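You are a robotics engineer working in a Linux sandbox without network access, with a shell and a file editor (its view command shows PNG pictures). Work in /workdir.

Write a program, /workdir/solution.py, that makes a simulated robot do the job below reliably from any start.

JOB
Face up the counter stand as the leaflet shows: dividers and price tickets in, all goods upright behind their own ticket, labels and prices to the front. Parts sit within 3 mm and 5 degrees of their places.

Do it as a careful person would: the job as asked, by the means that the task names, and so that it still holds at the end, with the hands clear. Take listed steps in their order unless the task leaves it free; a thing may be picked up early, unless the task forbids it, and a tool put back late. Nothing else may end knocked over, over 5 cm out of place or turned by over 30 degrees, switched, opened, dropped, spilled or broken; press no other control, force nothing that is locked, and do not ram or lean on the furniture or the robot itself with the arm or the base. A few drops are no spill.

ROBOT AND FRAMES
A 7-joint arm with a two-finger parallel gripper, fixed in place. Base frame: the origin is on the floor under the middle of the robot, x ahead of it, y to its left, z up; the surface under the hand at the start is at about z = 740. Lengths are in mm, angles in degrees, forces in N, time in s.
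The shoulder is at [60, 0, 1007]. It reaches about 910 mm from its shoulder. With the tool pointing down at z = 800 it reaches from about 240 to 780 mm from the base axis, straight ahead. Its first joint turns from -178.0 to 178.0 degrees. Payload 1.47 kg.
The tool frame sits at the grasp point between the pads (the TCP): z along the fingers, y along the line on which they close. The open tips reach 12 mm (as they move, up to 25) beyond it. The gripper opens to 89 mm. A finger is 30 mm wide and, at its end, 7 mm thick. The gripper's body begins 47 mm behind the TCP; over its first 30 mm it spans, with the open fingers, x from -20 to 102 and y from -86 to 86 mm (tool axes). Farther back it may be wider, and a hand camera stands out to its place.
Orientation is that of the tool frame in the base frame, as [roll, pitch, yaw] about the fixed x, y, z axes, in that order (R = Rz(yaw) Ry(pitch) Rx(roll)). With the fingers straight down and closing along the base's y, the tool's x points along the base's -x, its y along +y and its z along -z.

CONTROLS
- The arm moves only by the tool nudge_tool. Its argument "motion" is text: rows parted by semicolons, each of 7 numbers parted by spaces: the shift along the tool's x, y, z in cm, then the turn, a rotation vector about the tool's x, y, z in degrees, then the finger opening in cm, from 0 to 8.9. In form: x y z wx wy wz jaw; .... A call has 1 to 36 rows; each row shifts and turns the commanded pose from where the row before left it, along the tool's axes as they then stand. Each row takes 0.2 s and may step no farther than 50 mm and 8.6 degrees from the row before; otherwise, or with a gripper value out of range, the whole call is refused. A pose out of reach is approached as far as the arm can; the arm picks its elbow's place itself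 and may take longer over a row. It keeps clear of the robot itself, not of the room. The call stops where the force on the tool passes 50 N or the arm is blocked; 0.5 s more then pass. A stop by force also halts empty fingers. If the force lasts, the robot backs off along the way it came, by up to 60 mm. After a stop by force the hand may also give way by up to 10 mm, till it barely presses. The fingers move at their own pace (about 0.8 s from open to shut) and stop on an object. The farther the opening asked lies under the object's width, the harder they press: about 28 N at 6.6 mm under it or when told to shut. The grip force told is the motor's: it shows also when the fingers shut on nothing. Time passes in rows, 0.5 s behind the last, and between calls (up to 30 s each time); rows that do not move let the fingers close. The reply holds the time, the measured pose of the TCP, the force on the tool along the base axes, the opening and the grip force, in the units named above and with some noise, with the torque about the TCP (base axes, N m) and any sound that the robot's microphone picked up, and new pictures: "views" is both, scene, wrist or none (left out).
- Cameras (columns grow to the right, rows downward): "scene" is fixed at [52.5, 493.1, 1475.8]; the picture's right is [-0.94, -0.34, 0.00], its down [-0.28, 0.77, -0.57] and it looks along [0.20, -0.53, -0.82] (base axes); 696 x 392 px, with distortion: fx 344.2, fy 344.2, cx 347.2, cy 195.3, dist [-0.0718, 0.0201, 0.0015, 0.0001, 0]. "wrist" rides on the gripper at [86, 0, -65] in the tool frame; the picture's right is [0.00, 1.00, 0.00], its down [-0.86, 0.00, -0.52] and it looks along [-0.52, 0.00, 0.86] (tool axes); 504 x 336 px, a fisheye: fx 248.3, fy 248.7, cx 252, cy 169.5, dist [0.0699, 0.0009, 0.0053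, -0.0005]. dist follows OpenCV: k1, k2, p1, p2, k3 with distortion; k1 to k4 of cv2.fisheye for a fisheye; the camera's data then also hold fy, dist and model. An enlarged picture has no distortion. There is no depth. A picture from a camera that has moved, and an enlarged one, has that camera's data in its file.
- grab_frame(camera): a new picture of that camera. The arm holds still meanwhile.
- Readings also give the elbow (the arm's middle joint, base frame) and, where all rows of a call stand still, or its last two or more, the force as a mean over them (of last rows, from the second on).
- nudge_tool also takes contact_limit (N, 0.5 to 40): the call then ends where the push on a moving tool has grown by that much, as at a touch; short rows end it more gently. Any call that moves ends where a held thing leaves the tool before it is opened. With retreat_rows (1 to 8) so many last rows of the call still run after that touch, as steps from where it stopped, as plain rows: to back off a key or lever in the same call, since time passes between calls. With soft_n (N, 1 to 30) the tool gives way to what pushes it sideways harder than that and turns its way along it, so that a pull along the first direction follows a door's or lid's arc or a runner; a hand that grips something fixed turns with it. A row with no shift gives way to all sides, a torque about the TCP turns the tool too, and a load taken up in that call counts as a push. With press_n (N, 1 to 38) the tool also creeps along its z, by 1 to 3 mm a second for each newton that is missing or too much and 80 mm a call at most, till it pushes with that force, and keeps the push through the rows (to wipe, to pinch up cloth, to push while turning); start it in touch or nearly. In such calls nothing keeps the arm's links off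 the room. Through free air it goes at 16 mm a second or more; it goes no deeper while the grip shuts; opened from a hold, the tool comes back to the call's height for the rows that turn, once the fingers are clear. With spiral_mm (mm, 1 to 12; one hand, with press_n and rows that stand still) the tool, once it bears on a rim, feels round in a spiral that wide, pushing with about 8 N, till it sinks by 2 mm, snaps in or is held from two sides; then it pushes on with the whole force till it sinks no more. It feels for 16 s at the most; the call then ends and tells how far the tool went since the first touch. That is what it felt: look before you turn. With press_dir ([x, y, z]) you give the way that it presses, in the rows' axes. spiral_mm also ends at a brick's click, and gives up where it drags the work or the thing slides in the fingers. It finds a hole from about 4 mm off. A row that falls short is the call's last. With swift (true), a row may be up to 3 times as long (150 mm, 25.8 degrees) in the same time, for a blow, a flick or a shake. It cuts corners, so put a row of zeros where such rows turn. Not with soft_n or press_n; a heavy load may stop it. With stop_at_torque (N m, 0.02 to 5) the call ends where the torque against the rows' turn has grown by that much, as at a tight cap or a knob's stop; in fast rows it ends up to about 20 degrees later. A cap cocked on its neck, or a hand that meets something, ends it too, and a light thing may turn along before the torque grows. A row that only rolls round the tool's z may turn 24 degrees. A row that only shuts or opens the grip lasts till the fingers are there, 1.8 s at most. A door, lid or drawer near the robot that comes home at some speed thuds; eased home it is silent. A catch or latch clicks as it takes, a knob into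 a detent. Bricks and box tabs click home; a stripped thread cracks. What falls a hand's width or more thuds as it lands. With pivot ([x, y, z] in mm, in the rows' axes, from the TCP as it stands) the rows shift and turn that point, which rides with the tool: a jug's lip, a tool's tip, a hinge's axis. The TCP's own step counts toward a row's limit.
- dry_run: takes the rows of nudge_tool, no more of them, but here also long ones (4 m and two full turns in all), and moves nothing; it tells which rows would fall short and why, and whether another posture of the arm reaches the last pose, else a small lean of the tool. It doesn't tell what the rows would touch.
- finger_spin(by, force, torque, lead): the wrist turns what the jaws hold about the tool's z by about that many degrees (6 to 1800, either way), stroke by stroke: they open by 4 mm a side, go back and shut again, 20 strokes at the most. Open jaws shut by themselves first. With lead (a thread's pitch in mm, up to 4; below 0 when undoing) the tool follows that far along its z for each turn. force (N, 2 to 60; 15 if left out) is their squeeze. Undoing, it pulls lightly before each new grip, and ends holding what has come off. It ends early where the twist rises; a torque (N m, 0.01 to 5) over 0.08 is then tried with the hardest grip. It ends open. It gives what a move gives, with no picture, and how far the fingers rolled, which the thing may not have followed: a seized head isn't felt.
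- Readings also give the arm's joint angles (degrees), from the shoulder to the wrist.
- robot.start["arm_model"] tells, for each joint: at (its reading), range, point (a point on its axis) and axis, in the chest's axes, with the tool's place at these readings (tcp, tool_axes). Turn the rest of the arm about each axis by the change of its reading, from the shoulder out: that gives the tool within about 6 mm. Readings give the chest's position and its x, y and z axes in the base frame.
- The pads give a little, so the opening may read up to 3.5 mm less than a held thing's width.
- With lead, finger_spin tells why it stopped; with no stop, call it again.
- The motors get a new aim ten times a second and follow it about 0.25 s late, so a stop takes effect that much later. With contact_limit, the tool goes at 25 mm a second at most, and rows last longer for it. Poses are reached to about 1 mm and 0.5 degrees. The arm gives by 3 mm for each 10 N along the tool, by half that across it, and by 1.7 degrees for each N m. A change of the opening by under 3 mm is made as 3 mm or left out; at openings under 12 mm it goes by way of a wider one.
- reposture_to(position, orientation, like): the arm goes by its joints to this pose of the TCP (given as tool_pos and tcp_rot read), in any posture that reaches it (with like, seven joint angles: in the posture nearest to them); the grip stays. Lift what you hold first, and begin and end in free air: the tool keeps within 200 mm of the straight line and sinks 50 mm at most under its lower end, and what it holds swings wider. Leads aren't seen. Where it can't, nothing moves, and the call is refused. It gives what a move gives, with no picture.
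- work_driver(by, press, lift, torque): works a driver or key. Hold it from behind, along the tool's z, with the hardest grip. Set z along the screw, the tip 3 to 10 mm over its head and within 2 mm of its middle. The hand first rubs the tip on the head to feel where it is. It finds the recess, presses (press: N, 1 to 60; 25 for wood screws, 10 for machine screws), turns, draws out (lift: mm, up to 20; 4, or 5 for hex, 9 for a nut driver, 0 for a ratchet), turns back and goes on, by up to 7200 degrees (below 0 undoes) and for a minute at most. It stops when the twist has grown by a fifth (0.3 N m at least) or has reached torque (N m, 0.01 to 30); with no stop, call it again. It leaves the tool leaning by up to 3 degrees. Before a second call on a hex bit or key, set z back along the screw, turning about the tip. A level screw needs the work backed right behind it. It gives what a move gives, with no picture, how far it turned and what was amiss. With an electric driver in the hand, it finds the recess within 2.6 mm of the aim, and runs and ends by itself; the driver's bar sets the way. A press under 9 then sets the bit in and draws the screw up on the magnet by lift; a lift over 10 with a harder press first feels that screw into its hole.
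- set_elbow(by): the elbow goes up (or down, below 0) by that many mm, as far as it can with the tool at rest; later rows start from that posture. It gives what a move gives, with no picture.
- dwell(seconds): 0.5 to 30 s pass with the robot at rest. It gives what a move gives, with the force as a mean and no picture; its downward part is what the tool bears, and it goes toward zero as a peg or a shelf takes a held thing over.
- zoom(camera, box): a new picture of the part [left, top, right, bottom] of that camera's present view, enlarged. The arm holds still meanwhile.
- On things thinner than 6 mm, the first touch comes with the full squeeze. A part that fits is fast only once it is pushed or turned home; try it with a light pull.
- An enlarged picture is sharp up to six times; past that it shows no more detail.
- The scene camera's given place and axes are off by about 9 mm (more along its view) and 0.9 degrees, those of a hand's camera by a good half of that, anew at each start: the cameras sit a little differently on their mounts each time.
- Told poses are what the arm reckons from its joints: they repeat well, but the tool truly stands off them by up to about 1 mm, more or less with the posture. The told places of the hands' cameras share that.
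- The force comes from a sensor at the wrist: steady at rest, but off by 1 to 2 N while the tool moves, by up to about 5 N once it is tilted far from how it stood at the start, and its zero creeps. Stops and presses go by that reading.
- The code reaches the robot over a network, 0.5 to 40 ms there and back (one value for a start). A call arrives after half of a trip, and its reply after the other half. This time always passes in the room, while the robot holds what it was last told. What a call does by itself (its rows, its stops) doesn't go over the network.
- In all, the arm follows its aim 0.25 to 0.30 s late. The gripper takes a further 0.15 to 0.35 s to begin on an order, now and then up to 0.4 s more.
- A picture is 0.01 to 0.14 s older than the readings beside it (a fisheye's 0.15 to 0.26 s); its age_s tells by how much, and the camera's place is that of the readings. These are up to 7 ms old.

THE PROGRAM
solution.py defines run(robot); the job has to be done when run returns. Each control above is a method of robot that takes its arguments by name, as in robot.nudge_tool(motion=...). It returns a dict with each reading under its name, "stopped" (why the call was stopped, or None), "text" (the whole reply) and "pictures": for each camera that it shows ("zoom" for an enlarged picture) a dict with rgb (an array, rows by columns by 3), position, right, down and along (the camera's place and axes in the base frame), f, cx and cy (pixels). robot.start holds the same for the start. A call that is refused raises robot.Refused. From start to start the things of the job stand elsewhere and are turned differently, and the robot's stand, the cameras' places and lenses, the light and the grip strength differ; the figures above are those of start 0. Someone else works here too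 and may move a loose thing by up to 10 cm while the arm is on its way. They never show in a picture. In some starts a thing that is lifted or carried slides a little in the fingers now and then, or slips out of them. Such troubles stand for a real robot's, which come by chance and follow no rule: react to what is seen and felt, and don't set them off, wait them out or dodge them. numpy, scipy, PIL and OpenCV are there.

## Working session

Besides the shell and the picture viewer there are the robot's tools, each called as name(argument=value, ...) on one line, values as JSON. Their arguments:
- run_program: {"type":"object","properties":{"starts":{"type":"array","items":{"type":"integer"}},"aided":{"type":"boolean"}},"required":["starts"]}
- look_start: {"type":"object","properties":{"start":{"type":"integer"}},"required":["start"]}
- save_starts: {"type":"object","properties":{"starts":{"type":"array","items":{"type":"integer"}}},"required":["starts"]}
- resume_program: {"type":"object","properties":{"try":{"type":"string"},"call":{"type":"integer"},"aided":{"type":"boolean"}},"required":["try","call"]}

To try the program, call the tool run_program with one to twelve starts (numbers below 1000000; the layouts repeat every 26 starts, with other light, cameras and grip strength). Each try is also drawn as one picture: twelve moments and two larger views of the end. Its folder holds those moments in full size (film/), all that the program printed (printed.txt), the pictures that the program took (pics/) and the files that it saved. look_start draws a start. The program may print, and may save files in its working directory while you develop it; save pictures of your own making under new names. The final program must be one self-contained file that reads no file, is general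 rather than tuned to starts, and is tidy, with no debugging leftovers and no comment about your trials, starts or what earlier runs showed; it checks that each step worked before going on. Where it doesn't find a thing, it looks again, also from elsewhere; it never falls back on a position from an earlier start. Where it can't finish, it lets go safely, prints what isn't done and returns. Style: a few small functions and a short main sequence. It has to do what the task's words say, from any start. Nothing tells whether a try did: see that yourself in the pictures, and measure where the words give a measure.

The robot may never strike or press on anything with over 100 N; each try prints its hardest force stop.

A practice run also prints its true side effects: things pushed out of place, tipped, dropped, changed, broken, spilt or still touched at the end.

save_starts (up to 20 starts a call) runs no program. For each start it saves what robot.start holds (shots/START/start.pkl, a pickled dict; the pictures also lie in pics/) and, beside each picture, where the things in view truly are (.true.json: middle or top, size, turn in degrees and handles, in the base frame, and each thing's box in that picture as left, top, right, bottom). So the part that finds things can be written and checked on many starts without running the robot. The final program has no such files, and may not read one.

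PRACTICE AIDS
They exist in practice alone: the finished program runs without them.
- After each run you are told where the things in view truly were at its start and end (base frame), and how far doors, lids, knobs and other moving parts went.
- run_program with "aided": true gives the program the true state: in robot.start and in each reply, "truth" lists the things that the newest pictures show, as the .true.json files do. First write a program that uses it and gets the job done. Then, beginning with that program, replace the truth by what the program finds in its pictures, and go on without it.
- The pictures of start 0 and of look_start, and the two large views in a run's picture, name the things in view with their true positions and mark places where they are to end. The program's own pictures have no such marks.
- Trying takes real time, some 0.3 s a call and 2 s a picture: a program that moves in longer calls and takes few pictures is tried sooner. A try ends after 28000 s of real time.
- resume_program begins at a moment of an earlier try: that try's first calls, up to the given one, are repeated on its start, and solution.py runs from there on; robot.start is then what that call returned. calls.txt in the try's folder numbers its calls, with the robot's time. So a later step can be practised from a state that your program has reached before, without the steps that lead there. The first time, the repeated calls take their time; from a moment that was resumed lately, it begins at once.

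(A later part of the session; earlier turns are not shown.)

run_program(starts=[300,301,302,303,304,305,306,307,308,309,310,311], aided=false)

```text
start 300: the program ran to its end; ended at 1237 s after 770 calls; force stops 0; side effects: none; picture: runs/059_start300/film.png
truly, at the start (base frame, mm): counter stand middle [344.0, 452.0, 802.0], turned -40.0 degrees; lane divider middle [123.0, 367.0, 787.0], turned 40.0 degrees; lane divider middle [151.0, 390.0, 787.0], turned 40.0 degrees; lane divider middle [178.0, 413.0, 787.0], turned 40.0 degrees; soy sauce price ticket middle [296.0, 262.0, 764.0], turned -50.0 degrees; small soy sauce bottle middle [14.0, 580.0, 767.0], turned 45.0 degrees; small soy sauce bottle middle [527.0, 209.0, 819.0], turned 125.0 degrees; vinegar price ticket middle [203.0, 280.0, 764.0], turned -50.0 degrees; small vinegar bottle middle [81.0, 654.0, 819.0], turned -120.0 degrees; small vinegar bottle middle [453.0, 141.0, 767.0], turned -135.0 degrees; sugar price ticket middle [250.0, 223.0, 764.0], turned -50.0 degrees; small sugar jar middle [141.0, 595.0, 795.0], turned 15.0 degrees; small sugar jar middle [467.0, 268.0, 795.0], turned 175.0 degrees; salt price ticket middle [249.0, 318.0, 764.0], turned -50.0 degrees; small salt jar middle [22.0, 713.0, 795.0], turned 85.0 degrees; small salt jar middle [586.0, 149.0, 795.0], turned -100.0 degrees
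truly, at the end (base frame, mm): counter stand middle [344.0, 452.0, 802.0], turned -40.0 degrees; lane divider middle [399.0, 412.0, 794.0], turned -40.0 degrees; lane divider middle [347.0, 456.0, 794.0], turned -40.0 degrees; lane divider middle [296.0, 500.0, 794.0], turned -40.0 degrees; soy sauce price ticket middle [218.0, 461.0, 765.0], turned -40.0 degrees; small soy sauce bottle middle [247.0, 495.0, 827.0], turned -42.0 degrees; small soy sauce bottle middle [293.0, 550.0, 872.0], turned -40.0 degrees; vinegar price ticket middle [270.0, 417.0, 765.0], turned -40.0 degrees; small vinegar bottle middle [344.0, 504.0, 872.0], turned -41.0 degrees; small vinegar bottle middle [300.0, 452.0, 827.0], turned -40.0 degrees; sugar price ticket middle [322.0, 374.0, 765.0], turned -39.0 degrees; small sugar jar middle [350.0, 407.0, 803.0], turned -40.0 degrees; small sugar jar middle [397.0, 462.0, 848.0], turned -40.0 degrees; salt price ticket middle [374.0, 330.0, 765.0], turned -40.0 degrees; small salt jar middle [404.0, 364.0, 803.0], turned -41.0 degrees; small salt jar middle [448.0, 418.0, 848.0], turned -39.0 degrees
The stand is faced up.

start 301: the program ran to its end; ended at 1223 s after 765 calls; force stops 0; side effects: none; picture: runs/059_start301/film.png
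truly, at the start (base frame, mm): counter stand middle [291.0, 481.0, 802.0], turned -45.0 degrees; lane divider middle [87.0, 398.0, 787.0], turned 41.0 degrees; lane divider middle [114.0, 422.0, 787.0], turned 41.0 degrees; lane divider middle [141.0, 446.0, 787.0], turned 41.0 degrees; soy sauce price ticket middle [263.0, 297.0, 764.0], turned -49.0 degrees; small soy sauce bottle middle [-21.0, 615.0, 767.0], turned 45.0 degrees; small soy sauce bottle middle [491.0, 244.0, 819.0], turned 125.0 degrees; vinegar price ticket middle [169.0, 313.0, 764.0], turned -49.0 degrees; small vinegar bottle middle [46.0, 689.0, 819.0], turned -120.0 degrees; small vinegar bottle middle [417.0, 177.0, 767.0], turned -135.0 degrees; sugar price ticket middle [218.0, 258.0, 764.0], turned -49.0 degrees; small sugar jar middle [105.0, 630.0, 795.0], turned 15.0 degrees; small sugar jar middle [432.0, 303.0, 795.0], turned 175.0 degrees; salt price ticket middle [214.0, 353.0, 764.0], turned -49.0 degrees; small salt jar middle [-13.0, 749.0, 795.0], turned 85.0 degrees; small salt jar middle [550.0, 158.0, 795.0], turned -101.0 degrees
truly, at the end (base frame, mm): counter stand middle [291.0, 481.0, 802.0], turned -45.0 degrees; lane divider middle [343.0, 437.0, 794.0], turned -44.0 degrees; lane divider middle [295.0, 485.0, 794.0], turned -45.0 degrees; lane divider middle [247.0, 532.0, 794.0], turned -45.0 degrees; soy sauce price ticket middle [167.0, 500.0, 765.0], turned -45.0 degrees; small soy sauce bottle middle [200.0, 533.0, 827.0], turned -46.0 degrees; small soy sauce bottle middle [248.0, 582.0, 872.0], turned -44.0 degrees; vinegar price ticket middle [215.0, 453.0, 765.0], turned -44.0 degrees; small vinegar bottle middle [297.0, 535.0, 872.0], turned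 -45.0 degrees; small vinegar bottle middle [247.0, 485.0, 827.0], turned -46.0 degrees; sugar price ticket middle [263.0, 405.0, 765.0], turned -45.0 degrees; small sugar jar middle [295.0, 437.0, 803.0], turned -45.0 degrees; small sugar jar middle [344.0, 486.0, 848.0], turned -44.0 degrees; salt price ticket middle [312.0, 358.0, 765.0], turned -44.0 degrees; small salt jar middle [344.0, 389.0, 803.0], turned -46.0 degrees; small salt jar middle [392.0, 438.0, 848.0], turned -44.0 degrees
The stand is faced up.

start 302: the program ran to its end; ended at 1246 s after 807 calls; force stops 0; side effects: none; picture: runs/059_start302/film.png
truly, at the start (base frame, mm): counter stand middle [445.0, 492.0, 802.0], turned -49.0 degrees; lane divider middle [235.0, 418.0, 787.0], turned 43.0 degrees; lane divider middle [262.0, 443.0, 787.0], turned 43.0 degrees; lane divider middle [288.0, 467.0, 787.0], turned 43.0 degrees; soy sauce price ticket middle [415.0, 323.0, 764.0], turned -47.0 degrees; small soy sauce bottle middle [120.0, 615.0, 767.0], turned 45.0 degrees; small soy sauce bottle middle [633.0, 244.0, 819.0], turned 125.0 degrees; vinegar price ticket middle [320.0, 336.0, 764.0], turned -47.0 degrees; small vinegar bottle middle [187.0, 689.0, 819.0], turned -120.0 degrees; small vinegar bottle middle [559.0, 177.0, 767.0], turned -135.0 degrees; sugar price ticket middle [371.0, 282.0, 764.0], turned -47.0 degrees; small sugar jar middle [247.0, 630.0, 795.0], turned 15.0 degrees; small sugar jar middle [573.0, 303.0, 795.0], turned 175.0 degrees; salt price ticket middle [364.0, 377.0, 764.0], turned -47.0 degrees; small salt jar middle [128.0, 749.0, 795.0], turned 85.0 degrees; small salt jar middle [692.0, 185.0, 795.0], turned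 -100.0 degrees
truly, at the end (base frame, mm): counter stand middle [445.0, 492.0, 802.0], turned -49.0 degrees; lane divider middle [494.0, 444.0, 794.0], turned -49.0 degrees; lane divider middle [405.0, 547.0, 794.0], turned -49.0 degrees; lane divider middle [449.0, 495.0, 794.0], turned -49.0 degrees; soy sauce price ticket middle [324.0, 522.0, 765.0], turned -50.0 degrees; small soy sauce bottle middle [357.0, 550.0, 827.0], turned -51.0 degrees; small soy sauce bottle middle [410.0, 596.0, 872.0], turned -49.0 degrees; vinegar price ticket middle [367.0, 471.0, 765.0], turned -50.0 degrees; small vinegar bottle middle [454.0, 546.0, 872.0], turned -49.0 degrees; small vinegar bottle middle [402.0, 500.0, 827.0], turned -48.0 degrees; sugar price ticket middle [411.0, 419.0, 765.0], turned -50.0 degrees; small sugar jar middle [446.0, 448.0, 803.0], turned -48.0 degrees; small sugar jar middle [498.0, 494.0, 848.0], turned -50.0 degrees; salt price ticket middle [456.0, 367.0, 765.0], turned -50.0 degrees; small salt jar middle [490.0, 396.0, 803.0], turned -50.0 degrees; small salt jar middle [543.0, 442.0, 848.0], turned -49.0 degrees
divider 1: a move was stopped: stopped in row 5: the held thing left the tool; the commanded pose is now the measured one
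divider 1: the divider slipped out
divider 1: the divider slid too far in the fingers
The stand is faced up.

start 303: the program ran to its end; ended at 1249 s after 790 calls; force stops 0; side effects: none; picture: runs/059_start303/film.png
truly, at the start (base frame, mm): counter stand middle [408.0, 505.0, 802.0], turned -41.0 degrees; lane divider middle [197.0, 431.0, 787.0], turned 45.0 degrees; lane divider middle [223.0, 456.0, 787.0], turned 45.0 degrees; lane divider middle [248.0, 482.0, 787.0], turned 45.0 degrees; soy sauce price ticket middle [380.0, 342.0, 764.0], turned -45.0 degrees; small soy sauce bottle middle [85.0, 651.0, 767.0], turned 45.0 degrees; small soy sauce bottle middle [598.0, 279.0, 819.0], turned 125.0 degrees; vinegar price ticket middle [285.0, 351.0, 764.0], turned -45.0 degrees; small vinegar bottle middle [152.0, 725.0, 819.0], turned -120.0 degrees; small vinegar bottle middle [523.0, 212.0, 767.0], turned -135.0 degrees; sugar price ticket middle [337.0, 299.0, 764.0], turned -45.0 degrees; small sugar jar middle [202.0, 655.0, 795.0], turned 91.0 degrees; small sugar jar middle [538.0, 339.0, 795.0], turned 175.0 degrees; salt price ticket middle [327.0, 394.0, 764.0], turned -45.0 degrees; small salt jar middle [93.0, 784.0, 795.0], turned 85.0 degrees; small salt jar middle [677.0, 237.0, 795.0], turned -138.0 degrees
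truly, at the end (base frame, mm): counter stand middle [408.0, 505.0, 802.0], turned -41.0 degrees; lane divider middle [463.0, 464.0, 794.0], turned -41.0 degrees; lane divider middle [411.0, 510.0, 794.0], turned -41.0 degrees; lane divider middle [361.0, 554.0, 794.0], turned -41.0 degrees; soy sauce price ticket middle [284.0, 517.0, 765.0], turned -40.0 degrees; small soy sauce bottle middle [312.0, 551.0, 827.0], turned -42.0 degrees; small soy sauce bottle middle [360.0, 604.0, 872.0], turned -41.0 degrees; vinegar price ticket middle [334.0, 473.0, 765.0], turned -41.0 degrees; small vinegar bottle middle [410.0, 559.0, 872.0], turned -41.0 degrees; small vinegar bottle middle [363.0, 506.0, 827.0], turned -40.0 degrees; sugar price ticket middle [386.0, 427.0, 765.0], turned -41.0 degrees; small sugar jar middle [413.0, 461.0, 803.0], turned -41.0 degrees; small sugar jar middle [461.0, 513.0, 848.0], turned -42.0 degrees; salt price ticket middle [437.0, 382.0, 765.0], turned -41.0 degrees; small salt jar middle [465.0, 417.0, 803.0], turned -45.0 degrees; small salt jar middle [512.0, 469.0, 848.0], turned -41.0 degrees
The stand is faced up.

start 304: the program ran to its end; ended at 1436 s after 871 calls; force stops 0; side effects: none; picture: runs/059_start304/film.png
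truly, at the start (base frame, mm): counter stand middle [306.0, 505.0, 802.0], turned -59.0 degrees; lane divider middle [92.0, 406.0, 787.0], turned 45.0 degrees; lane divider middle [117.0, 432.0, 787.0], turned 45.0 degrees; lane divider middle [143.0, 457.0, 787.0], turned 45.0 degrees; soy sauce price ticket middle [274.0, 317.0, 764.0], turned -45.0 degrees; small soy sauce bottle middle [-21.0, 615.0, 767.0], turned 45.0 degrees; small soy sauce bottle middle [491.0, 244.0, 819.0], turned 125.0 degrees; vinegar price ticket middle [179.0, 327.0, 764.0], turned -45.0 degrees; small vinegar bottle middle [46.0, 689.0, 819.0], turned -120.0 degrees; small vinegar bottle middle [417.0, 177.0, 767.0], turned -135.0 degrees; sugar price ticket middle [232.0, 274.0, 764.0], turned -45.0 degrees; small sugar jar middle [105.0, 630.0, 795.0], turned 15.0 degrees; small sugar jar middle [432.0, 303.0, 795.0], turned 175.0 degrees; salt price ticket middle [222.0, 369.0, 764.0], turned -45.0 degrees; small salt jar middle [-13.0, 749.0, 795.0], turned 85.0 degrees; small salt jar middle [561.0, 185.0, 795.0], turned -82.0 degrees
truly, at the end (base frame, mm): counter stand middle [306.0, 505.0, 802.0], turned -59.0 degrees; lane divider middle [346.0, 450.0, 794.0], turned -59.0 degrees; lane divider middle [310.0, 509.0, 794.0], turned -59.0 degrees; lane divider middle [275.0, 567.0, 794.0], turned -60.0 degrees; soy sauce price ticket middle [191.0, 555.0, 765.0], turned -60.0 degrees; small soy sauce bottle middle [230.0, 579.0, 827.0], turned -60.0 degrees; small soy sauce bottle middle [290.0, 615.0, 872.0], turned -61.0 degrees; vinegar price ticket middle [226.0, 497.0, 765.0], turned -60.0 degrees; small vinegar bottle middle [324.0, 557.0, 872.0], turned -60.0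 degrees; small vinegar bottle middle [264.0, 521.0, 827.0], turned -59.0 degrees; sugar price ticket middle [259.0, 439.0, 765.0], turned -60.0 degrees; small sugar jar middle [298.0, 462.0, 803.0], turned -61.0 degrees; small sugar jar middle [358.0, 497.0, 848.0], turned -59.0 degrees; salt price ticket middle [293.0, 380.0, 765.0], turned -60.0 degrees; small salt jar middle [333.0, 403.0, 803.0], turned -60.0 degrees; small salt jar middle [393.0, 438.0, 848.0], turned -58.0 degrees
The stand is faced up.

start 305: the program ran to its end; ended at 1265 s after 803 calls; force stops 0; side effects: none; picture: runs/059_start305/film.png
truly, at the start (base frame, mm): counter stand middle [322.0, 541.0, 802.0], turned -41.0 degrees; lane divider middle [126.0, 442.0, 787.0], turned 46.0 degrees; lane divider middle [151.0, 467.0, 787.0], turned 46.0 degrees; lane divider middle [176.0, 493.0, 787.0], turned 46.0 degrees; soy sauce price ticket middle [310.0, 356.0, 764.0], turned -44.0 degrees; small soy sauce bottle middle [14.0, 651.0, 767.0], turned 45.0 degrees; small soy sauce bottle middle [527.0, 279.0, 819.0], turned 125.0 degrees; vinegar price ticket middle [215.0, 364.0, 764.0], turned -44.0 degrees; small vinegar bottle middle [81.0, 725.0, 819.0], turned -120.0 degrees; small vinegar bottle middle [453.0, 212.0, 767.0], turned -135.0 degrees; sugar price ticket middle [268.0, 313.0, 764.0], turned -44.0 degrees; small sugar jar middle [141.0, 665.0, 795.0], turned 15.0 degrees; small sugar jar middle [467.0, 339.0, 795.0], turned 175.0 degrees; salt price ticket middle [256.0, 407.0, 764.0], turned -44.0 degrees; small salt jar middle [22.0, 784.0, 795.0], turned 85.0 degrees; small salt jar middle [630.0, 161.0, 791.0], turned 68.0 degrees
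truly, at the end (base frame, mm): counter stand middle [322.0, 541.0, 802.0], turned -41.0 degrees; lane divider middle [377.0, 501.0, 794.0], turned -41.0 degrees; lane divider middle [325.0, 545.0, 794.0], turned -41.0 degrees; lane divider middle [274.0, 589.0, 794.0], turned -41.0 degrees; soy sauce price ticket middle [197.0, 551.0, 765.0], turned -41.0 degrees; small soy sauce bottle middle [225.0, 586.0, 827.0], turned -42.0 degrees; small soy sauce bottle middle [271.0, 640.0, 872.0], turned -42.0 degrees; vinegar price ticket middle [248.0, 508.0, 765.0], turned -41.0 degrees; small vinegar bottle middle [323.0, 595.0, 872.0], turned -40.0 degrees; small vinegar bottle middle [277.0, 542.0, 827.0], turned -42.0 degrees; sugar price ticket middle [299.0, 463.0, 765.0], turned -41.0 degrees; small sugar jar middle [328.0, 497.0, 803.0], turned -43.0 degrees; small sugar jar middle [376.0, 550.0, 848.0], turned -41.0 degrees; salt price ticket middle [351.0, 418.0, 765.0], turned -41.0 degrees; small salt jar middle [381.0, 453.0, 803.0], turned -40.0 degrees; small salt jar middle [426.0, 506.0, 848.0], turned -41.0 degrees
The stand is faced up.

start 306: the program ran to its end; ended at 1239 s after 741 calls; force stops 0; side effects: none; picture: runs/059_start306/film.png
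truly, at the start (base frame, mm): counter stand middle [523.0, 41.0, 802.0], turned -103.0 degrees; lane divider middle [297.0, 129.0, 787.0], turned 1.0 degrees; lane divider middle [333.0, 129.0, 787.0], turned 1.0 degrees; lane divider middle [369.0, 130.0, 787.0], turned 1.0 degrees; soy sauce price ticket middle [365.0, -62.0, 764.0], turned -89.0 degrees; small soy sauce bottle middle [370.0, 350.0, 767.0], turned 0.0 degrees; small soy sauce bottle middle [470.0, -275.0, 819.0], turned 80.0 degrees; vinegar price ticket middle [304.0, 11.0, 764.0], turned -89.0 degrees; small vinegar bottle middle [470.0, 355.0, 819.0], turned -165.0 degrees; small vinegar bottle middle [370.0, -270.0, 767.0], turned -180.0 degrees; sugar price ticket middle [305.0, -63.0, 764.0], turned -89.0 degrees; small sugar jar middle [470.0, 271.0, 795.0], turned -30.0 degrees; small sugar jar middle [470.0, -191.0, 795.0], turned 130.0 degrees; salt price ticket middle [364.0, 12.0, 764.0], turned -89.0 degrees; small salt jar middle [470.0, 439.0, 795.0], turned 40.0 degrees; small salt jar middle [470.0, -359.0, 795.0], turned -145.0 degrees
truly, at the end (base frame, mm): counter stand middle [523.0, 41.0, 802.0], turned -103.0 degrees; lane divider middle [513.0, -26.0, 794.0], turned -104.0 degrees; lane divider middle [529.0, 40.0, 794.0], turned -104.0 degrees; lane divider middle [544.0, 105.0, 794.0], turned -103.0 degrees; soy sauce price ticket middle [476.0, 157.0, 765.0], turned -104.0 degrees; small soy sauce bottle middle [521.0, 146.0, 827.0], turned -102.0 degrees; small soy sauce bottle middle [587.0, 129.0, 872.0], turned -102.0 degrees; vinegar price ticket middle [460.0, 91.0, 765.0], turned -104.0 degrees; small vinegar bottle middle [572.0, 64.0, 872.0], turned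 -103.0 degrees; small vinegar bottle middle [504.0, 81.0, 827.0], turned -103.0 degrees; sugar price ticket middle [444.0, 25.0, 765.0], turned -104.0 degrees; small sugar jar middle [488.0, 15.0, 803.0], turned -103.0 degrees; small sugar jar middle [556.0, -1.0, 848.0], turned -104.0 degrees; salt price ticket middle [429.0, -41.0, 765.0], turned -104.0 degrees; small salt jar middle [472.0, -52.0, 803.0], turned -103.0 degrees; small salt jar middle [539.0, -68.0, 848.0], turned -103.0 degrees
The stand is faced up.

start 307: the program ran to its end; ended at 1438 s after 906 calls; force stops 0; side effects: none; picture: runs/059_start307/film.png
truly, at the start (base frame, mm): counter stand middle [497.0, 541.0, 802.0], turned -44.0 degrees; lane divider middle [271.0, 435.0, 787.0], turned 48.0 degrees; lane divider middle [295.0, 461.0, 787.0], turned 48.0 degrees; lane divider middle [319.0, 488.0, 787.0], turned 48.0 degrees; soy sauce price ticket middle [457.0, 355.0, 764.0], turned -42.0 degrees; small soy sauce bottle middle [156.0, 651.0, 767.0], turned 45.0 degrees; small soy sauce bottle middle [668.0, 279.0, 819.0], turned 125.0 degrees; vinegar price ticket middle [362.0, 360.0, 764.0], turned -42.0 degrees; small vinegar bottle middle [223.0, 725.0, 819.0], turned -120.0 degrees; small vinegar bottle middle [594.0, 212.0, 767.0], turned -135.0 degrees; sugar price ticket middle [417.0, 310.0, 764.0], turned -42.0 degrees; small sugar jar middle [282.0, 665.0, 795.0], turned 15.0 degrees; small sugar jar middle [609.0, 339.0, 795.0], turned 175.0 degrees; salt price ticket middle [402.0, 405.0, 764.0], turned -42.0 degrees; small salt jar middle [163.0, 784.0, 795.0], turned 85.0 degrees; small salt jar middle [724.0, 239.0, 795.0], turned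 -52.0 degrees
truly, at the end (base frame, mm): counter stand middle [497.0, 541.0, 802.0], turned -44.0 degrees; lane divider middle [549.0, 498.0, 794.0], turned -45.0 degrees; lane divider middle [502.0, 546.0, 794.0], turned -44.0 degrees; lane divider middle [452.0, 594.0, 794.0], turned -45.0 degrees; soy sauce price ticket middle [372.0, 561.0, 765.0], turned -45.0 degrees; small soy sauce bottle middle [403.0, 592.0, 827.0], turned -45.0 degrees; small soy sauce bottle middle [452.0, 642.0, 872.0], turned -43.0 degrees; vinegar price ticket middle [421.0, 513.0, 765.0], turned -44.0 degrees; small vinegar bottle middle [501.0, 594.0, 872.0], turned -44.0 degrees; small vinegar bottle middle [451.0, 545.0, 827.0], turned -43.0 degrees; sugar price ticket middle [469.0, 465.0, 765.0], turned -45.0 degrees; small sugar jar middle [501.0, 496.0, 803.0], turned -45.0 degrees; small sugar jar middle [550.0, 546.0, 848.0], turned -43.0 degrees; salt price ticket middle [517.0, 418.0, 765.0], turned -45.0 degrees; small salt jar middle [549.0, 450.0, 803.0], turned -45.0 degrees; small salt jar middle [598.0, 499.0, 848.0], turned -43.0 degrees
The stand is faced up.

start 308: the program ran to its end; ended at 1422 s after 899 calls; force stops 0; side effects: none; picture: runs/059_start308/film.png
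truly, at the start (base frame, mm): counter stand middle [326.0, 543.0, 802.0], turned -48.0 degrees; lane divider middle [127.0, 431.0, 787.0], turned 45.0 degrees; lane divider middle [152.0, 456.0, 787.0], turned 45.0 degrees; lane divider middle [177.0, 482.0, 787.0], turned 45.0 degrees; soy sauce price ticket middle [309.0, 342.0, 764.0], turned -45.0 degrees; small soy sauce bottle middle [14.0, 651.0, 767.0], turned 45.0 degrees; small soy sauce bottle middle [527.0, 279.0, 819.0], turned 125.0 degrees; vinegar price ticket middle [214.0, 351.0, 764.0], turned -45.0 degrees; small vinegar bottle middle [81.0, 725.0, 819.0], turned -120.0 degrees; small vinegar bottle middle [453.0, 212.0, 767.0], turned -135.0 degrees; sugar price ticket middle [267.0, 299.0, 764.0], turned -45.0 degrees; small sugar jar middle [141.0, 665.0, 795.0], turned 15.0 degrees; small sugar jar middle [467.0, 339.0, 795.0], turned 175.0 degrees; salt price ticket middle [257.0, 394.0, 764.0], turned -45.0 degrees; small salt jar middle [22.0, 784.0, 795.0], turned 85.0 degrees; small salt jar middle [586.0, 220.0, 795.0], turned -100.0 degrees
truly, at the end (base frame, mm): counter stand middle [326.0, 543.0, 802.0], turned -48.0 degrees; lane divider middle [376.0, 496.0, 794.0], turned -48.0 degrees; lane divider middle [330.0, 547.0, 794.0], turned -48.0 degrees; lane divider middle [286.0, 598.0, 794.0], turned -48.0 degrees; soy sauce price ticket middle [203.0, 568.0, 765.0], turned -49.0 degrees; small soy sauce bottle middle [235.0, 599.0, 827.0], turned -50.0 degrees; small soy sauce bottle middle [287.0, 646.0, 872.0], turned -51.0 degrees; vinegar price ticket middle [249.0, 519.0, 765.0], turned -48.0 degrees; small vinegar bottle middle [334.0, 595.0, 872.0], turned -48.0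 degrees; small vinegar bottle middle [281.0, 550.0, 827.0], turned -48.0 degrees; sugar price ticket middle [294.0, 468.0, 765.0], turned -49.0 degrees; small sugar jar middle [326.0, 500.0, 803.0], turned -50.0 degrees; small sugar jar middle [379.0, 544.0, 848.0], turned -49.0 degrees; salt price ticket middle [340.0, 417.0, 765.0], turned -49.0 degrees; small salt jar middle [373.0, 448.0, 803.0], turned -49.0 degrees; small salt jar middle [425.0, 495.0, 848.0], turned -46.0 degrees
salt ticket: the salt ticket met something on its way in
front salt jar: the salt jar met something on its way in
front salt jar: the salt jar met something on its way in
front salt jar: the salt jar met something on its way in
front salt jar: the salt jar met something on its way in
The stand is faced up.

start 309: the program ran to its end; ended at 1203 s after 755 calls; force stops 0; side effects: none; picture: runs/059_start309/film.png
truly, at the start (base frame, mm): counter stand middle [515.0, 149.0, 802.0], turned -102.0 degrees; lane divider middle [300.0, 229.0, 787.0], turned -1.0 degrees; lane divider middle [336.0, 228.0, 787.0], turned -1.0 degrees; lane divider middle [372.0, 228.0, 787.0], turned -1.0 degrees; soy sauce price ticket middle [364.0, 36.0, 764.0], turned -91.0 degrees; small soy sauce bottle middle [370.0, 450.0, 767.0], turned 0.0 degrees; small soy sauce bottle middle [470.0, -175.0, 819.0], turned 80.0 degrees; vinegar price ticket middle [305.0, 110.0, 764.0], turned -91.0 degrees; small vinegar bottle middle [470.0, 455.0, 819.0], turned -165.0 degrees; small vinegar bottle middle [370.0, -170.0, 767.0], turned -180.0 degrees; sugar price ticket middle [304.0, 36.0, 764.0], turned -91.0 degrees; small sugar jar middle [470.0, 371.0, 795.0],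 turned -30.0 degrees; small sugar jar middle [470.0, -91.0, 795.0], turned 130.0 degrees; salt price ticket middle [365.0, 110.0, 764.0], turned -91.0 degrees; small salt jar middle [470.0, 539.0, 795.0], turned 40.0 degrees; small salt jar middle [449.0, -261.0, 795.0], turned -172.0 degrees
truly, at the end (base frame, mm): counter stand middle [515.0, 149.0, 802.0], turned -102.0 degrees; lane divider middle [507.0, 82.0, 794.0], turned -102.0 degrees; lane divider middle [520.0, 148.0, 794.0], turned -102.0 degrees; lane divider middle [534.0, 214.0, 794.0], turned -102.0 degrees; soy sauce price ticket middle [464.0, 263.0, 765.0], turned -102.0 degrees; small soy sauce bottle middle [507.0, 255.0, 827.0], turned -102.0 degrees; small soy sauce bottle middle [576.0, 240.0, 872.0], turned -102.0 degrees; vinegar price ticket middle [450.0, 198.0, 765.0], turned -102.0 degrees; small vinegar bottle middle [563.0, 174.0, 872.0], turned -103.0 degrees; small vinegar bottle middle [494.0, 189.0, 827.0], turned -101.0 degrees; sugar price ticket middle [436.0, 131.0, 765.0], turned -102.0 degrees; small sugar jar middle [480.0, 122.0, 803.0], turned -101.0 degrees; small sugar jar middle [548.0, 108.0, 848.0], turned -102.0 degrees; salt price ticket middle [422.0, 64.0, 765.0], turned -101.0 degrees; small salt jar middle [466.0, 56.0, 803.0], turned -100.0 degrees; small salt jar middle [535.0, 41.0, 848.0], turned -101.0 degrees
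The stand is faced up.

start 310: the program ran to its end; ended at 1335 s after 831 calls; force stops 0; side effects: none; picture: runs/059_start310/film.png
truly, at the start (base frame, mm): counter stand middle [364.0, 415.0, 802.0], turned -39.0 degrees; lane divider middle [159.0, 320.0, 787.0], turned 47.0 degrees; lane divider middle [184.0, 346.0, 787.0], turned 47.0 degrees; lane divider middle [208.0, 373.0, 787.0], turned 47.0 degrees; soy sauce price ticket middle [346.0, 239.0, 764.0], turned -43.0 degrees; small soy sauce bottle middle [50.0, 544.0, 767.0], turned 45.0 degrees; small soy sauce bottle middle [562.0, 173.0, 819.0], turned 125.0 degrees; vinegar price ticket middle [250.0, 244.0, 764.0], turned -43.0 degrees; small vinegar bottle middle [117.0, 619.0, 819.0], turned -120.0 degrees; small vinegar bottle middle [488.0, 106.0, 767.0], turned -135.0 degrees; sugar price ticket middle [305.0, 194.0, 764.0], turned -43.0 degrees; small sugar jar middle [176.0, 559.0, 795.0], turned 15.0 degrees; small sugar jar middle [503.0, 233.0, 795.0], turned 175.0 degrees; salt price ticket middle [291.0, 289.0, 764.0], turned -43.0 degrees; small salt jar middle [57.0, 678.0, 795.0], turned 85.0 degrees; small salt jar middle [638.0, 135.0, 795.0], turned -68.0 degrees
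truly, at the end (base frame, mm): counter stand middle [364.0, 415.0, 802.0], turned -39.0 degrees; lane divider middle [368.0, 420.0, 794.0], turned -39.0 degrees; lane divider middle [422.0, 378.0, 794.0], turned -39.0 degrees; lane divider middle [314.0, 462.0, 794.0], turned -39.0 degrees; soy sauce price ticket middle [238.0, 421.0, 765.0], turned -39.0 degrees; small soy sauce bottle middle [266.0, 456.0, 827.0], turned -40.0 degrees; small soy sauce bottle middle [311.0, 510.0, 872.0], turned -37.0 degrees; vinegar price ticket middle [292.0, 379.0, 765.0], turned -38.0 degrees; small vinegar bottle middle [364.0, 468.0, 872.0], turned -36.0 degrees; small vinegar bottle middle [321.0, 415.0, 827.0], turned -40.0 degrees; sugar price ticket middle [345.0, 336.0, 765.0], turned -39.0 degrees; small sugar jar middle [373.0, 373.0, 803.0], turned -38.0 degrees; small sugar jar middle [416.0, 426.0, 848.0], turned -38.0 degrees; salt price ticket middle [399.0, 294.0, 765.0], turned -39.0 degrees; small salt jar middle [427.0, 330.0, 803.0], turned -38.0 degrees; small salt jar middle [470.0, 384.0, 848.0], turned -38.0 degrees
The stand is faced up.

start 311: the program ran to its end; ended at 1208 s after 761 calls; force stops 0; side effects: none; picture: runs/059_start311/film.png
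truly, at the start (base frame, mm): counter stand middle [414.0, 458.0, 802.0], turned -32.0 degrees; lane divider middle [197.0, 360.0, 787.0], turned 45.0 degrees; lane divider middle [223.0, 385.0, 787.0], turned 45.0 degrees; lane divider middle [248.0, 411.0, 787.0], turned 45.0 degrees; soy sauce price ticket middle [380.0, 271.0, 764.0], turned -45.0 degrees; small soy sauce bottle middle [85.0, 580.0, 767.0], turned 45.0 degrees; small soy sauce bottle middle [598.0, 209.0, 819.0], turned 125.0 degrees; vinegar price ticket middle [285.0, 281.0, 764.0], turned -45.0 degrees; small vinegar bottle middle [152.0, 654.0, 819.0], turned -120.0 degrees; small vinegar bottle middle [523.0, 141.0, 767.0], turned -135.0 degrees; sugar price ticket middle [337.0, 228.0, 764.0], turned -45.0 degrees; small sugar jar middle [211.0, 595.0, 795.0], turned 15.0 degrees; small sugar jar middle [538.0, 268.0, 795.0], turned 175.0 degrees; salt price ticket middle [327.0, 323.0, 764.0], turned -45.0 degrees; small salt jar middle [93.0, 713.0, 795.0], turned 85.0 degrees; small salt jar middle [657.0, 149.0, 795.0], turned -100.0 degrees
truly, at the end (base frame, mm): counter stand middle [414.0, 458.0, 802.0], turned -32.0 degrees; lane divider middle [359.0, 499.0, 794.0], turned -32.0 degrees; lane divider middle [417.0, 463.0, 794.0], turned -32.0 degrees; lane divider middle [475.0, 427.0, 794.0], turned -32.0 degrees; soy sauce price ticket middle [288.0, 449.0, 765.0], turned -32.0 degrees; small soy sauce bottle middle [313.0, 487.0, 827.0], turned -32.0 degrees; small soy sauce bottle middle [350.0, 547.0, 872.0], turned -32.0 degrees; vinegar price ticket middle [346.0, 414.0, 765.0], turned -32.0 degrees; small vinegar bottle middle [407.0, 511.0, 872.0], turned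 -32.0 degrees; small vinegar bottle middle [369.0, 451.0, 827.0], turned -31.0 degrees; sugar price ticket middle [405.0, 377.0, 765.0], turned -32.0 degrees; small sugar jar middle [429.0, 416.0, 803.0], turned -31.0 degrees; small sugar jar middle [464.0, 475.0, 848.0], turned -31.0 degrees; salt price ticket middle [462.0, 342.0, 765.0], turned -33.0 degrees; small salt jar middle [485.0, 379.0, 803.0], turned -30.0 degrees; small salt jar middle [523.0, 440.0, 848.0], turned -31.0 degrees
divider 3: a move was stopped: stopped in row 6: the held thing left the tool; the commanded pose is now the measured one
divider 3: the divider slipped out
The stand is faced up.
```

```bash
cd /workdir && ls runs/059_start300 && cat > dev/ends059.txt <<'EOF'
300: counter stand middle [344.0, 452.0, 802.0], turned -40.0 degrees; lane divider middle [399.0, 412.0, 794.0], turned -40.0 degrees; lane divider middle [347.0, 456.0, 794.0], turned -40.0 degrees; lane divider middle [296.0, 500.0, 794.0], turned -40.0 degrees; soy sauce price ticket middle [218.0, 461.0, 765.0], turned -40.0 degrees; small soy sauce bottle middle [247.0, 495.0, 827.0], turned -42.0 degrees; small soy sauce bottle middle [293.0, 550.0, 872.0], turned -40.0 degrees; vinegar price ticket middle [270.0, 417.0, 765.0], turned -40.0 degrees; small vinegar bottle middle [344.0, 504.0, 872.0], turned -41.0 degrees; small vinegar bottle middle [300.0, 452.0, 827.0], turned -40.0 degrees; sugar price ticket middle [322.0, 374.0, 765.0], turned -39.0 degrees; small sugar jar middle [350.0, 407.0, 803.0], turned -40.0 degrees; small sugar jar middle [397.0, 462.0, 848.0], turned -40.0 degrees; salt price ticket middle [374.0, 330.0, 765.0], turned -40.0 degrees; small salt jar middle [404.0, 364.0, 803.0], turned -41.0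 degrees; small salt jar middle [448.0, 418.0, 848.0], turned -39.0 degrees
301: counter stand middle [291.0, 481.0, 802.0], turned -45.0 degrees; lane divider middle [343.0, 437.0, 794.0], turned -44.0 degrees; lane divider middle [295.0, 485.0, 794.0], turned -45.0 degrees; lane divider middle [247.0, 532.0, 794.0], turned -45.0 degrees; soy sauce price ticket middle [167.0, 500.0, 765.0], turned -45.0 degrees; small soy sauce bottle middle [200.0, 533.0, 827.0], turned -46.0 degrees; small soy sauce bottle middle [248.0, 582.0, 872.0], turned -44.0 degrees; vinegar price ticket middle [215.0, 453.0, 765.0], turned -44.0 degrees; small vinegar bottle middle [297.0, 535.0, 872.0], turned -45.0 degrees; small vinegar bottle middle [247.0, 485.0, 827.0], turned -46.0 degrees; sugar price ticket middle [263.0, 405.0, 765.0], turned -45.0 degrees; small sugar jar middle [295.0, 437.0, 803.0], turned -45.0 degrees; small sugar jar middle [344.0, 486.0, 848.0], turned -44.0 degrees; salt price ticket middle [312.0, 358.0, 765.0], turned -44.0 degrees; small salt jar middle [344.0, 389.0, 803.0], turned -46.0 degrees; small salt jar middle [392.0, 438.0, 848.0], turned -44.0 degrees
302: counter stand middle [445.0, 492.0, 802.0], turned -49.0 degrees; lane divider middle [494.0, 444.0, 794.0], turned -49.0 degrees; lane divider middle [405.0, 547.0, 794.0], turned -49.0 degrees; lane divider middle [449.0, 495.0, 794.0], turned -49.0 degrees; soy sauce price ticket middle [324.0, 522.0, 765.0], turned -50.0 degrees; small soy sauce bottle middle [357.0, 550.0, 827.0], turned -51.0 degrees; small soy sauce bottle middle [410.0, 596.0, 872.0], turned -49.0 degrees; vinegar price ticket middle [367.0, 471.0, 765.0], turned -50.0 degrees; small vinegar bottle middle [454.0, 546.0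, 872.0], turned -49.0 degrees; small vinegar bottle middle [402.0, 500.0, 827.0], turned -48.0 degrees; sugar price ticket middle [411.0, 419.0, 765.0], turned -50.0 degrees; small sugar jar middle [446.0, 448.0, 803.0], turned -48.0 degrees; small sugar jar middle [498.0, 494.0, 848.0], turned -50.0 degrees; salt price ticket middle [456.0, 367.0, 765.0], turned -50.0 degrees; small salt jar middle [490.0, 396.0, 803.0], turned -50.0 degrees; small salt jar middle [543.0, 442.0, 848.0], turned -49.0 degrees
303: counter stand middle [408.0, 505.0, 802.0], turned -41.0 degrees; lane divider middle [463.0, 464.0, 794.0], turned -41.0 degrees; lane divider middle [411.0, 510.0, 794.0], turned -41.0 degrees; lane divider middle [361.0, 554.0, 794.0], turned -41.0 degrees; soy sauce price ticket middle [284.0, 517.0, 765.0], turned -40.0 degrees; small soy sauce bottle middle [312.0, 551.0, 827.0], turned -42.0 degrees; small soy sauce bottle middle [360.0, 604.0, 872.0], turned -41.0 degrees; vinegar price ticket middle [334.0, 473.0, 765.0], turned -41.0 degrees; small vinegar bottle middle [410.0, 559.0, 872.0], turned -41.0 degrees; small vinegar bottle middle [363.0, 506.0, 827.0], turned -40.0 degrees; sugar price ticket middle [386.0, 427.0, 765.0], turned -41.0 degrees; small sugar jar middle [413.0, 461.0, 803.0], turned -41.0 degrees; small sugar jar middle [461.0, 513.0, 848.0], turned -42.0 degrees; salt price ticket middle [437.0, 382.0, 765.0], turned -41.0 degrees; small salt jar middle [465.0, 417.0, 803.0], turned -45.0 degrees; small salt jar middle [512.0, 469.0, 848.0], turned -41.0 degrees
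304: counter stand middle [306.0, 505.0, 802.0], turned -59.0 degrees; lane divider middle [346.0, 450.0, 794.0], turned -59.0 degrees; lane divider middle [310.0, 509.0, 794.0], turned -59.0 degrees; lane divider middle [275.0, 567.0, 794.0], turned -60.0 degrees; soy sauce price ticket middle [191.0, 555.0, 765.0], turned -60.0 degrees; small soy sauce bottle middle [230.0, 579.0, 827.0], turned -60.0 degrees; small soy sauce bottle middle [290.0, 615.0, 872.0], turned -61.0 degrees; vinegar price ticket middle [226.0, 497.0, 765.0], turned -60.0 degrees; small vinegar bottle middle [324.0, 557.0, 872.0], turned -60.0 degrees; small vinegar bottle middle [264.0, 521.0, 827.0], turned -59.0 degrees; sugar price ticket middle [259.0, 439.0, 765.0], turned -60.0 degrees; small sugar jar middle [298.0, 462.0, 803.0], turned -61.0 degrees; small sugar jar middle [358.0, 497.0, 848.0], turned -59.0 degrees; salt price ticket middle [293.0, 380.0, 765.0], turned -60.0 degrees; small salt jar middle [333.0, 403.0, 803.0], turned -60.0 degrees; small salt jar middle [393.0, 438.0, 848.0], turned -58.0 degrees
305: counter stand middle [322.0, 541.0, 802.0], turned -41.0 degrees; lane divider middle [377.0, 501.0, 794.0], turned -41.0 degrees; lane divider middle [325.0, 545.0, 794.0], turned -41.0 degrees; lane divider middle [274.0, 589.0, 794.0], turned -41.0 degrees; soy sauce price ticket middle [197.0, 551.0, 765.0], turned -41.0 degrees; small soy sauce bottle middle [225.0, 586.0, 827.0], turned -42.0 degrees; small soy sauce bottle middle [271.0, 640.0, 872.0], turned -42.0 degrees; vinegar price ticket middle [248.0, 508.0, 765.0], turned -41.0 degrees; small vinegar bottle middle [323.0, 595.0, 872.0], turned -40.0 degrees; small vinegar bottle middle [277.0, 542.0, 827.0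], turned -42.0 degrees; sugar price ticket middle [299.0, 463.0, 765.0], turned -41.0 degrees; small sugar jar middle [328.0, 497.0, 803.0], turned -43.0 degrees; small sugar jar middle [376.0, 550.0, 848.0], turned -41.0 degrees; salt price ticket middle [351.0, 418.0, 765.0], turned -41.0 degrees; small salt jar middle [381.0, 453.0, 803.0], turned -40.0 degrees; small salt jar middle [426.0, 506.0, 848.0], turned -41.0 degrees
306: counter stand middle [523.0, 41.0, 802.0], turned -103.0 degrees; lane divider middle [513.0, -26.0, 794.0], turned -104.0 degrees; lane divider middle [529.0, 40.0, 794.0], turned -104.0 degrees; lane divider middle [544.0, 105.0, 794.0], turned -103.0 degrees; soy sauce price ticket middle [476.0, 157.0, 765.0], turned -104.0 degrees; small soy sauce bottle middle [521.0, 146.0, 827.0], turned -102.0 degrees; small soy sauce bottle middle [587.0, 129.0, 872.0], turned -102.0 degrees; vinegar price ticket middle [460.0, 91.0, 765.0], turned -104.0 degrees; small vinegar bottle middle [572.0, 64.0, 872.0], turned -103.0 degrees; small vinegar bottle middle [504.0, 81.0, 827.0], turned -103.0 degrees; sugar price ticket middle [444.0, 25.0, 765.0], turned -104.0 degrees; small sugar jar middle [488.0, 15.0, 803.0], turned -103.0 degrees; small sugar jar middle [556.0, -1.0, 848.0], turned -104.0 degrees; salt price ticket middle [429.0, -41.0, 765.0], turned -104.0 degrees; small salt jar middle [472.0, -52.0, 803.0], turned -103.0 degrees; small salt jar middle [539.0, -68.0, 848.0], turned -103.0 degrees
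307: counter stand middle [497.0, 541.0, 802.0], turned -44.0 degrees; lane divider middle [549.0, 498.0, 794.0], turned -45.0 degrees; lane divider middle [502.0, 546.0, 794.0], turned -44.0 degrees; lane divider middle [452.0, 594.0, 794.0], turned -45.0 degrees; soy sauce price ticket middle [372.0, 561.0, 765.0], turned -45.0 degrees; small soy sauce bottle middle [403.0, 592.0, 827.0], turned -45.0 degrees; small soy sauce bottle middle [452.0, 642.0, 872.0], turned -43.0 degrees; vinegar price ticket middle [421.0, 513.0, 765.0], turned -44.0 degrees; small vinegar bottle middle [501.0, 594.0, 872.0], turned -44.0 degrees; small vinegar bottle middle [451.0, 545.0, 827.0], turned -43.0 degrees; sugar price ticket middle [469.0, 465.0, 765.0], turned -45.0 degrees; small sugar jar middle [501.0, 496.0, 803.0], turned -45.0 degrees; small sugar jar middle [550.0, 546.0, 848.0], turned -43.0 degrees; salt price ticket middle [517.0, 418.0, 765.0], turned -45.0 degrees; small salt jar middle [549.0, 450.0, 803.0], turned -45.0 degrees; small salt jar middle [598.0, 499.0, 848.0], turned -43.0 degrees
308: counter stand middle [326.0, 543.0, 802.0], turned -48.0 degrees; lane divider middle [376.0, 496.0, 794.0], turned -48.0 degrees; lane divider middle [330.0, 547.0, 794.0], turned -48.0 degrees; lane divider middle [286.0, 598.0, 794.0], turned -48.0 degrees; soy sauce price ticket middle [203.0, 568.0, 765.0], turned -49.0 degrees; small soy sauce bottle middle [235.0, 599.0, 827.0], turned -50.0 degrees; small soy sauce bottle middle [287.0, 646.0, 872.0], turned -51.0 degrees; vinegar price ticket middle [249.0, 519.0, 765.0], turned -48.0 degrees; small vinegar bottle middle [334.0, 595.0, 872.0], turned -48.0 degrees; small vinegar bottle middle [281.0, 550.0, 827.0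], turned -48.0 degrees; sugar price ticket middle [294.0, 468.0, 765.0], turned -49.0 degrees; small sugar jar middle [326.0, 500.0, 803.0], turned -50.0 degrees; small sugar jar middle [379.0, 544.0, 848.0], turned -49.0 degrees; salt price ticket middle [340.0, 417.0, 765.0], turned -49.0 degrees; small salt jar middle [373.0, 448.0, 803.0], turned -49.0 degrees; small salt jar middle [425.0, 495.0, 848.0], turned -46.0 degrees
309: counter stand middle [515.0, 149.0, 802.0], turned -102.0 degrees; lane divider middle [507.0, 82.0, 794.0], turned -102.0 degrees; lane divider middle [520.0, 148.0, 794.0], turned -102.0 degrees; lane divider middle [534.0, 214.0, 794.0], turned -102.0 degrees; soy sauce price ticket middle [464.0, 263.0, 765.0], turned -102.0 degrees; small soy sauce bottle middle [507.0, 255.0, 827.0], turned -102.0 degrees; small soy sauce bottle middle [576.0, 240.0, 872.0], turned -102.0 degrees; vinegar price ticket middle [450.0, 198.0, 765.0], turned -102.0 degrees; small vinegar bottle middle [563.0, 174.0, 872.0], turned -103.0 degrees; small vinegar bottle middle [494.0, 189.0, 827.0], turned -101.0 degrees; sugar price ticket middle [436.0, 131.0, 765.0], turned -102.0 degrees; small sugar jar middle [480.0, 122.0, 803.0], turned -101.0 degrees; small sugar jar middle [548.0, 108.0, 848.0], turned -102.0 degrees; salt price ticket middle [422.0, 64.0, 765.0], turned -101.0 degrees; small salt jar middle [466.0, 56.0, 803.0], turned -100.0 degrees; small salt jar middle [535.0, 41.0, 848.0], turned -101.0 degrees
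310: counter stand middle [364.0, 415.0, 802.0], turned -39.0 degrees; lane divider middle [368.0, 420.0, 794.0], turned -39.0 degrees; lane divider middle [422.0, 378.0, 794.0], turned -39.0 degrees; lane divider middle [314.0, 462.0, 794.0], turned -39.0 degrees; soy sauce price ticket middle [238.0, 421.0, 765.0], turned -39.0 degrees; small soy sauce bottle middle [266.0, 456.0, 827.0], turned -40.0 degrees; small soy sauce bottle middle [311.0, 510.0, 872.0], turned -37.0 degrees; vinegar price ticket middle [292.0, 379.0, 765.0], turned -38.0 degrees; small vinegar bottle middle [364.0, 468.0, 872.0], turned -36.0 degrees; small vinegar bottle middle [321.0, 415.0, 827.0], turned -40.0 degrees; sugar price ticket middle [345.0, 336.0, 765.0], turned -39.0 degrees; small sugar jar middle [373.0, 373.0, 803.0], turned -38.0 degrees; small sugar jar middle [416.0, 426.0, 848.0], turned -38.0 degrees; salt price ticket middle [399.0, 294.0, 765.0], turned -39.0 degrees; small salt jar middle [427.0, 330.0, 803.0], turned -38.0 degrees; small salt jar middle [470.0, 384.0, 848.0], turned -38.0 degrees
311: counter stand middle [414.0, 458.0, 802.0], turned -32.0 degrees; lane divider middle [359.0, 499.0, 794.0], turned -32.0 degrees; lane divider middle [417.0, 463.0, 794.0], turned -32.0 degrees; lane divider middle [475.0, 427.0, 794.0], turned -32.0 degrees; soy sauce price ticket middle [288.0, 449.0, 765.0], turned -32.0 degrees; small soy sauce bottle middle [313.0, 487.0, 827.0], turned -32.0 degrees; small soy sauce bottle middle [350.0, 547.0, 872.0], turned -32.0 degrees; vinegar price ticket middle [346.0, 414.0, 765.0], turned -32.0 degrees; small vinegar bottle middle [407.0, 511.0, 872.0], turned -32.0 degrees; small vinegar bottle middle [369.0, 451.0, 827.0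], turned -31.0 degrees; sugar price ticket middle [405.0, 377.0, 765.0], turned -32.0 degrees; small sugar jar middle [429.0, 416.0, 803.0], turned -31.0 degrees; small sugar jar middle [464.0, 475.0, 848.0], turned -31.0 degrees; salt price ticket middle [462.0, 342.0, 765.0], turned -33.0 degrees; small salt jar middle [485.0, 379.0, 803.0], turned -30.0 degrees; small salt jar middle [523.0, 440.0, 848.0], turned -31.0 degrees
EOF
cat > dev/ends.py <<'EOF'
import re, sys, numpy as np
LANE = dict(soy=-102, vinegar=-34, sugar=34, salt=102)
for line in open(sys.argv[1]):
    start, rest = line.split(':', 1)
    things = [(n.strip(), np.array([float(v) for v in p.split(',')]), float(t)) for n, p, t in re.findall(r'([a-z ]+) middle \[([^\]]+)\], turned (-?[\d.]+)', rest)]
    _, o, yaw = things[0]
    def errs(yaw):
        c, s = np.cos(np.radians(yaw)), np.sin(np.radians(yaw))
        out = []
        for n, p, t in things[1:]:
            d = p - o
            x, y = c * d[0] + s * d[1], -s * d[0] + c * d[1]
            if 'divider' in n:
                goal = (min((-68, 0, 68), key=lambda v: abs(v - x)), 6, 794)
            else:
                lx = next(v for k, v in LANE.items() if k in n)
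                if 'ticket' in n: goal = (lx, -73.9, 765)
                elif y > 6: goal = (lx, 41, 872 if 'bottle' in n else 848)
                else: goal = (lx, -29, 827 if 'bottle' in n else 803)
            e = np.array([x, y, p[2]]) - goal
            out.append((n + (' back' if y > 20 else ''), e, (t - yaw + 180) % 360 - 180, goal))
        return out
    e0 = errs(yaw)
    best = min(np.arange(yaw - .5, yaw + .501, .05), key=lambda y: sum((e[1][:2] ** 2).sum() for e in errs(y) if 'ticket' in e[0] or 'divider' in e[0]))
    e1 = errs(best)
    w0, w1 = (max(e, key=lambda r: np.linalg.norm(r[1])) for e in (e0, e1))
    a = max(e1, key=lambda r: abs(r[2]))
    print(start, len({r[3] for r in e1}), 'rounded yaw: %.1f %s' % (np.linalg.norm(w0[1]), w0[0]), '| fitted yaw %+.2f: %.1f %s %s' % (best - yaw, np.linalg.norm(w1[1]), w1[0], w1[1].round(1)), '| angle %.1f %s' % (a[2], a[0]))
EOF
python3 dev/ends.py dev/ends059.txt
```

```text
calls.txt
film
film.png
pics
printed.txt
solution.py
300 15 rounded yaw: 1.7 small sugar jar | fitted yaw -0.20: 1.5 small sugar jar [-0.4 -1.5  0. ] | angle -1.8 small soy sauce bottle
301 15 rounded yaw: 1.8 salt price ticket | fitted yaw +0.35: 2.2 small soy sauce bottle [0.7 2.  0. ] | angle -1.3 small soy sauce bottle
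302 15 rounded yaw: 2.3 soy sauce price ticket | fitted yaw -0.50: 1.5 small vinegar bottle back [-1.2  0.9  0. ] | angle -1.5 small soy sauce bottle
303 15 rounded yaw: 2.4 small soy sauce bottle back | fitted yaw -0.20: 2.0 small soy sauce bottle back [0.7 1.9 0. ] | angle -3.8 small salt jar
304 15 rounded yaw: 2.2 salt price ticket | fitted yaw -0.50: 1.9 small vinegar bottle back [-1.7  0.9  0. ] | angle -1.5 small soy sauce bottle back
305 15 rounded yaw: 1.5 small sugar jar back | fitted yaw +0.25: 1.5 small sugar jar back [1.  1.1 0. ] | angle -2.2 small sugar jar
306 15 rounded yaw: 3.4 small soy sauce bottle | fitted yaw -0.40: 2.7 small soy sauce bottle [0.3 2.7 0. ] | angle 1.4 small soy sauce bottle
307 15 rounded yaw: 2.3 soy sauce price ticket | fitted yaw -0.50: 1.7 small vinegar bottle [-1.6 -0.4  0. ] | angle 1.5 small soy sauce bottle back
308 15 rounded yaw: 2.1 small sugar jar | fitted yaw +0.15: 2.1 small sugar jar [-2.1  0.1  0. ] | angle -3.1 small soy sauce bottle back
309 15 rounded yaw: 1.1 small salt jar back | fitted yaw +0.20: 1.1 soy sauce price ticket [0.8 0.7 0. ] | angle 1.8 small salt jar
310 15 rounded yaw: 2.6 small salt jar | fitted yaw +0.50: 2.3 small vinegar bottle [0.3 2.2 0. ] | angle 2.5 small vinegar bottle back
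311 15 rounded yaw: 1.7 small sugar jar | fitted yaw +0.25: 1.5 small sugar jar [0.9 1.2 0. ] | angle 1.8 small salt jar
```

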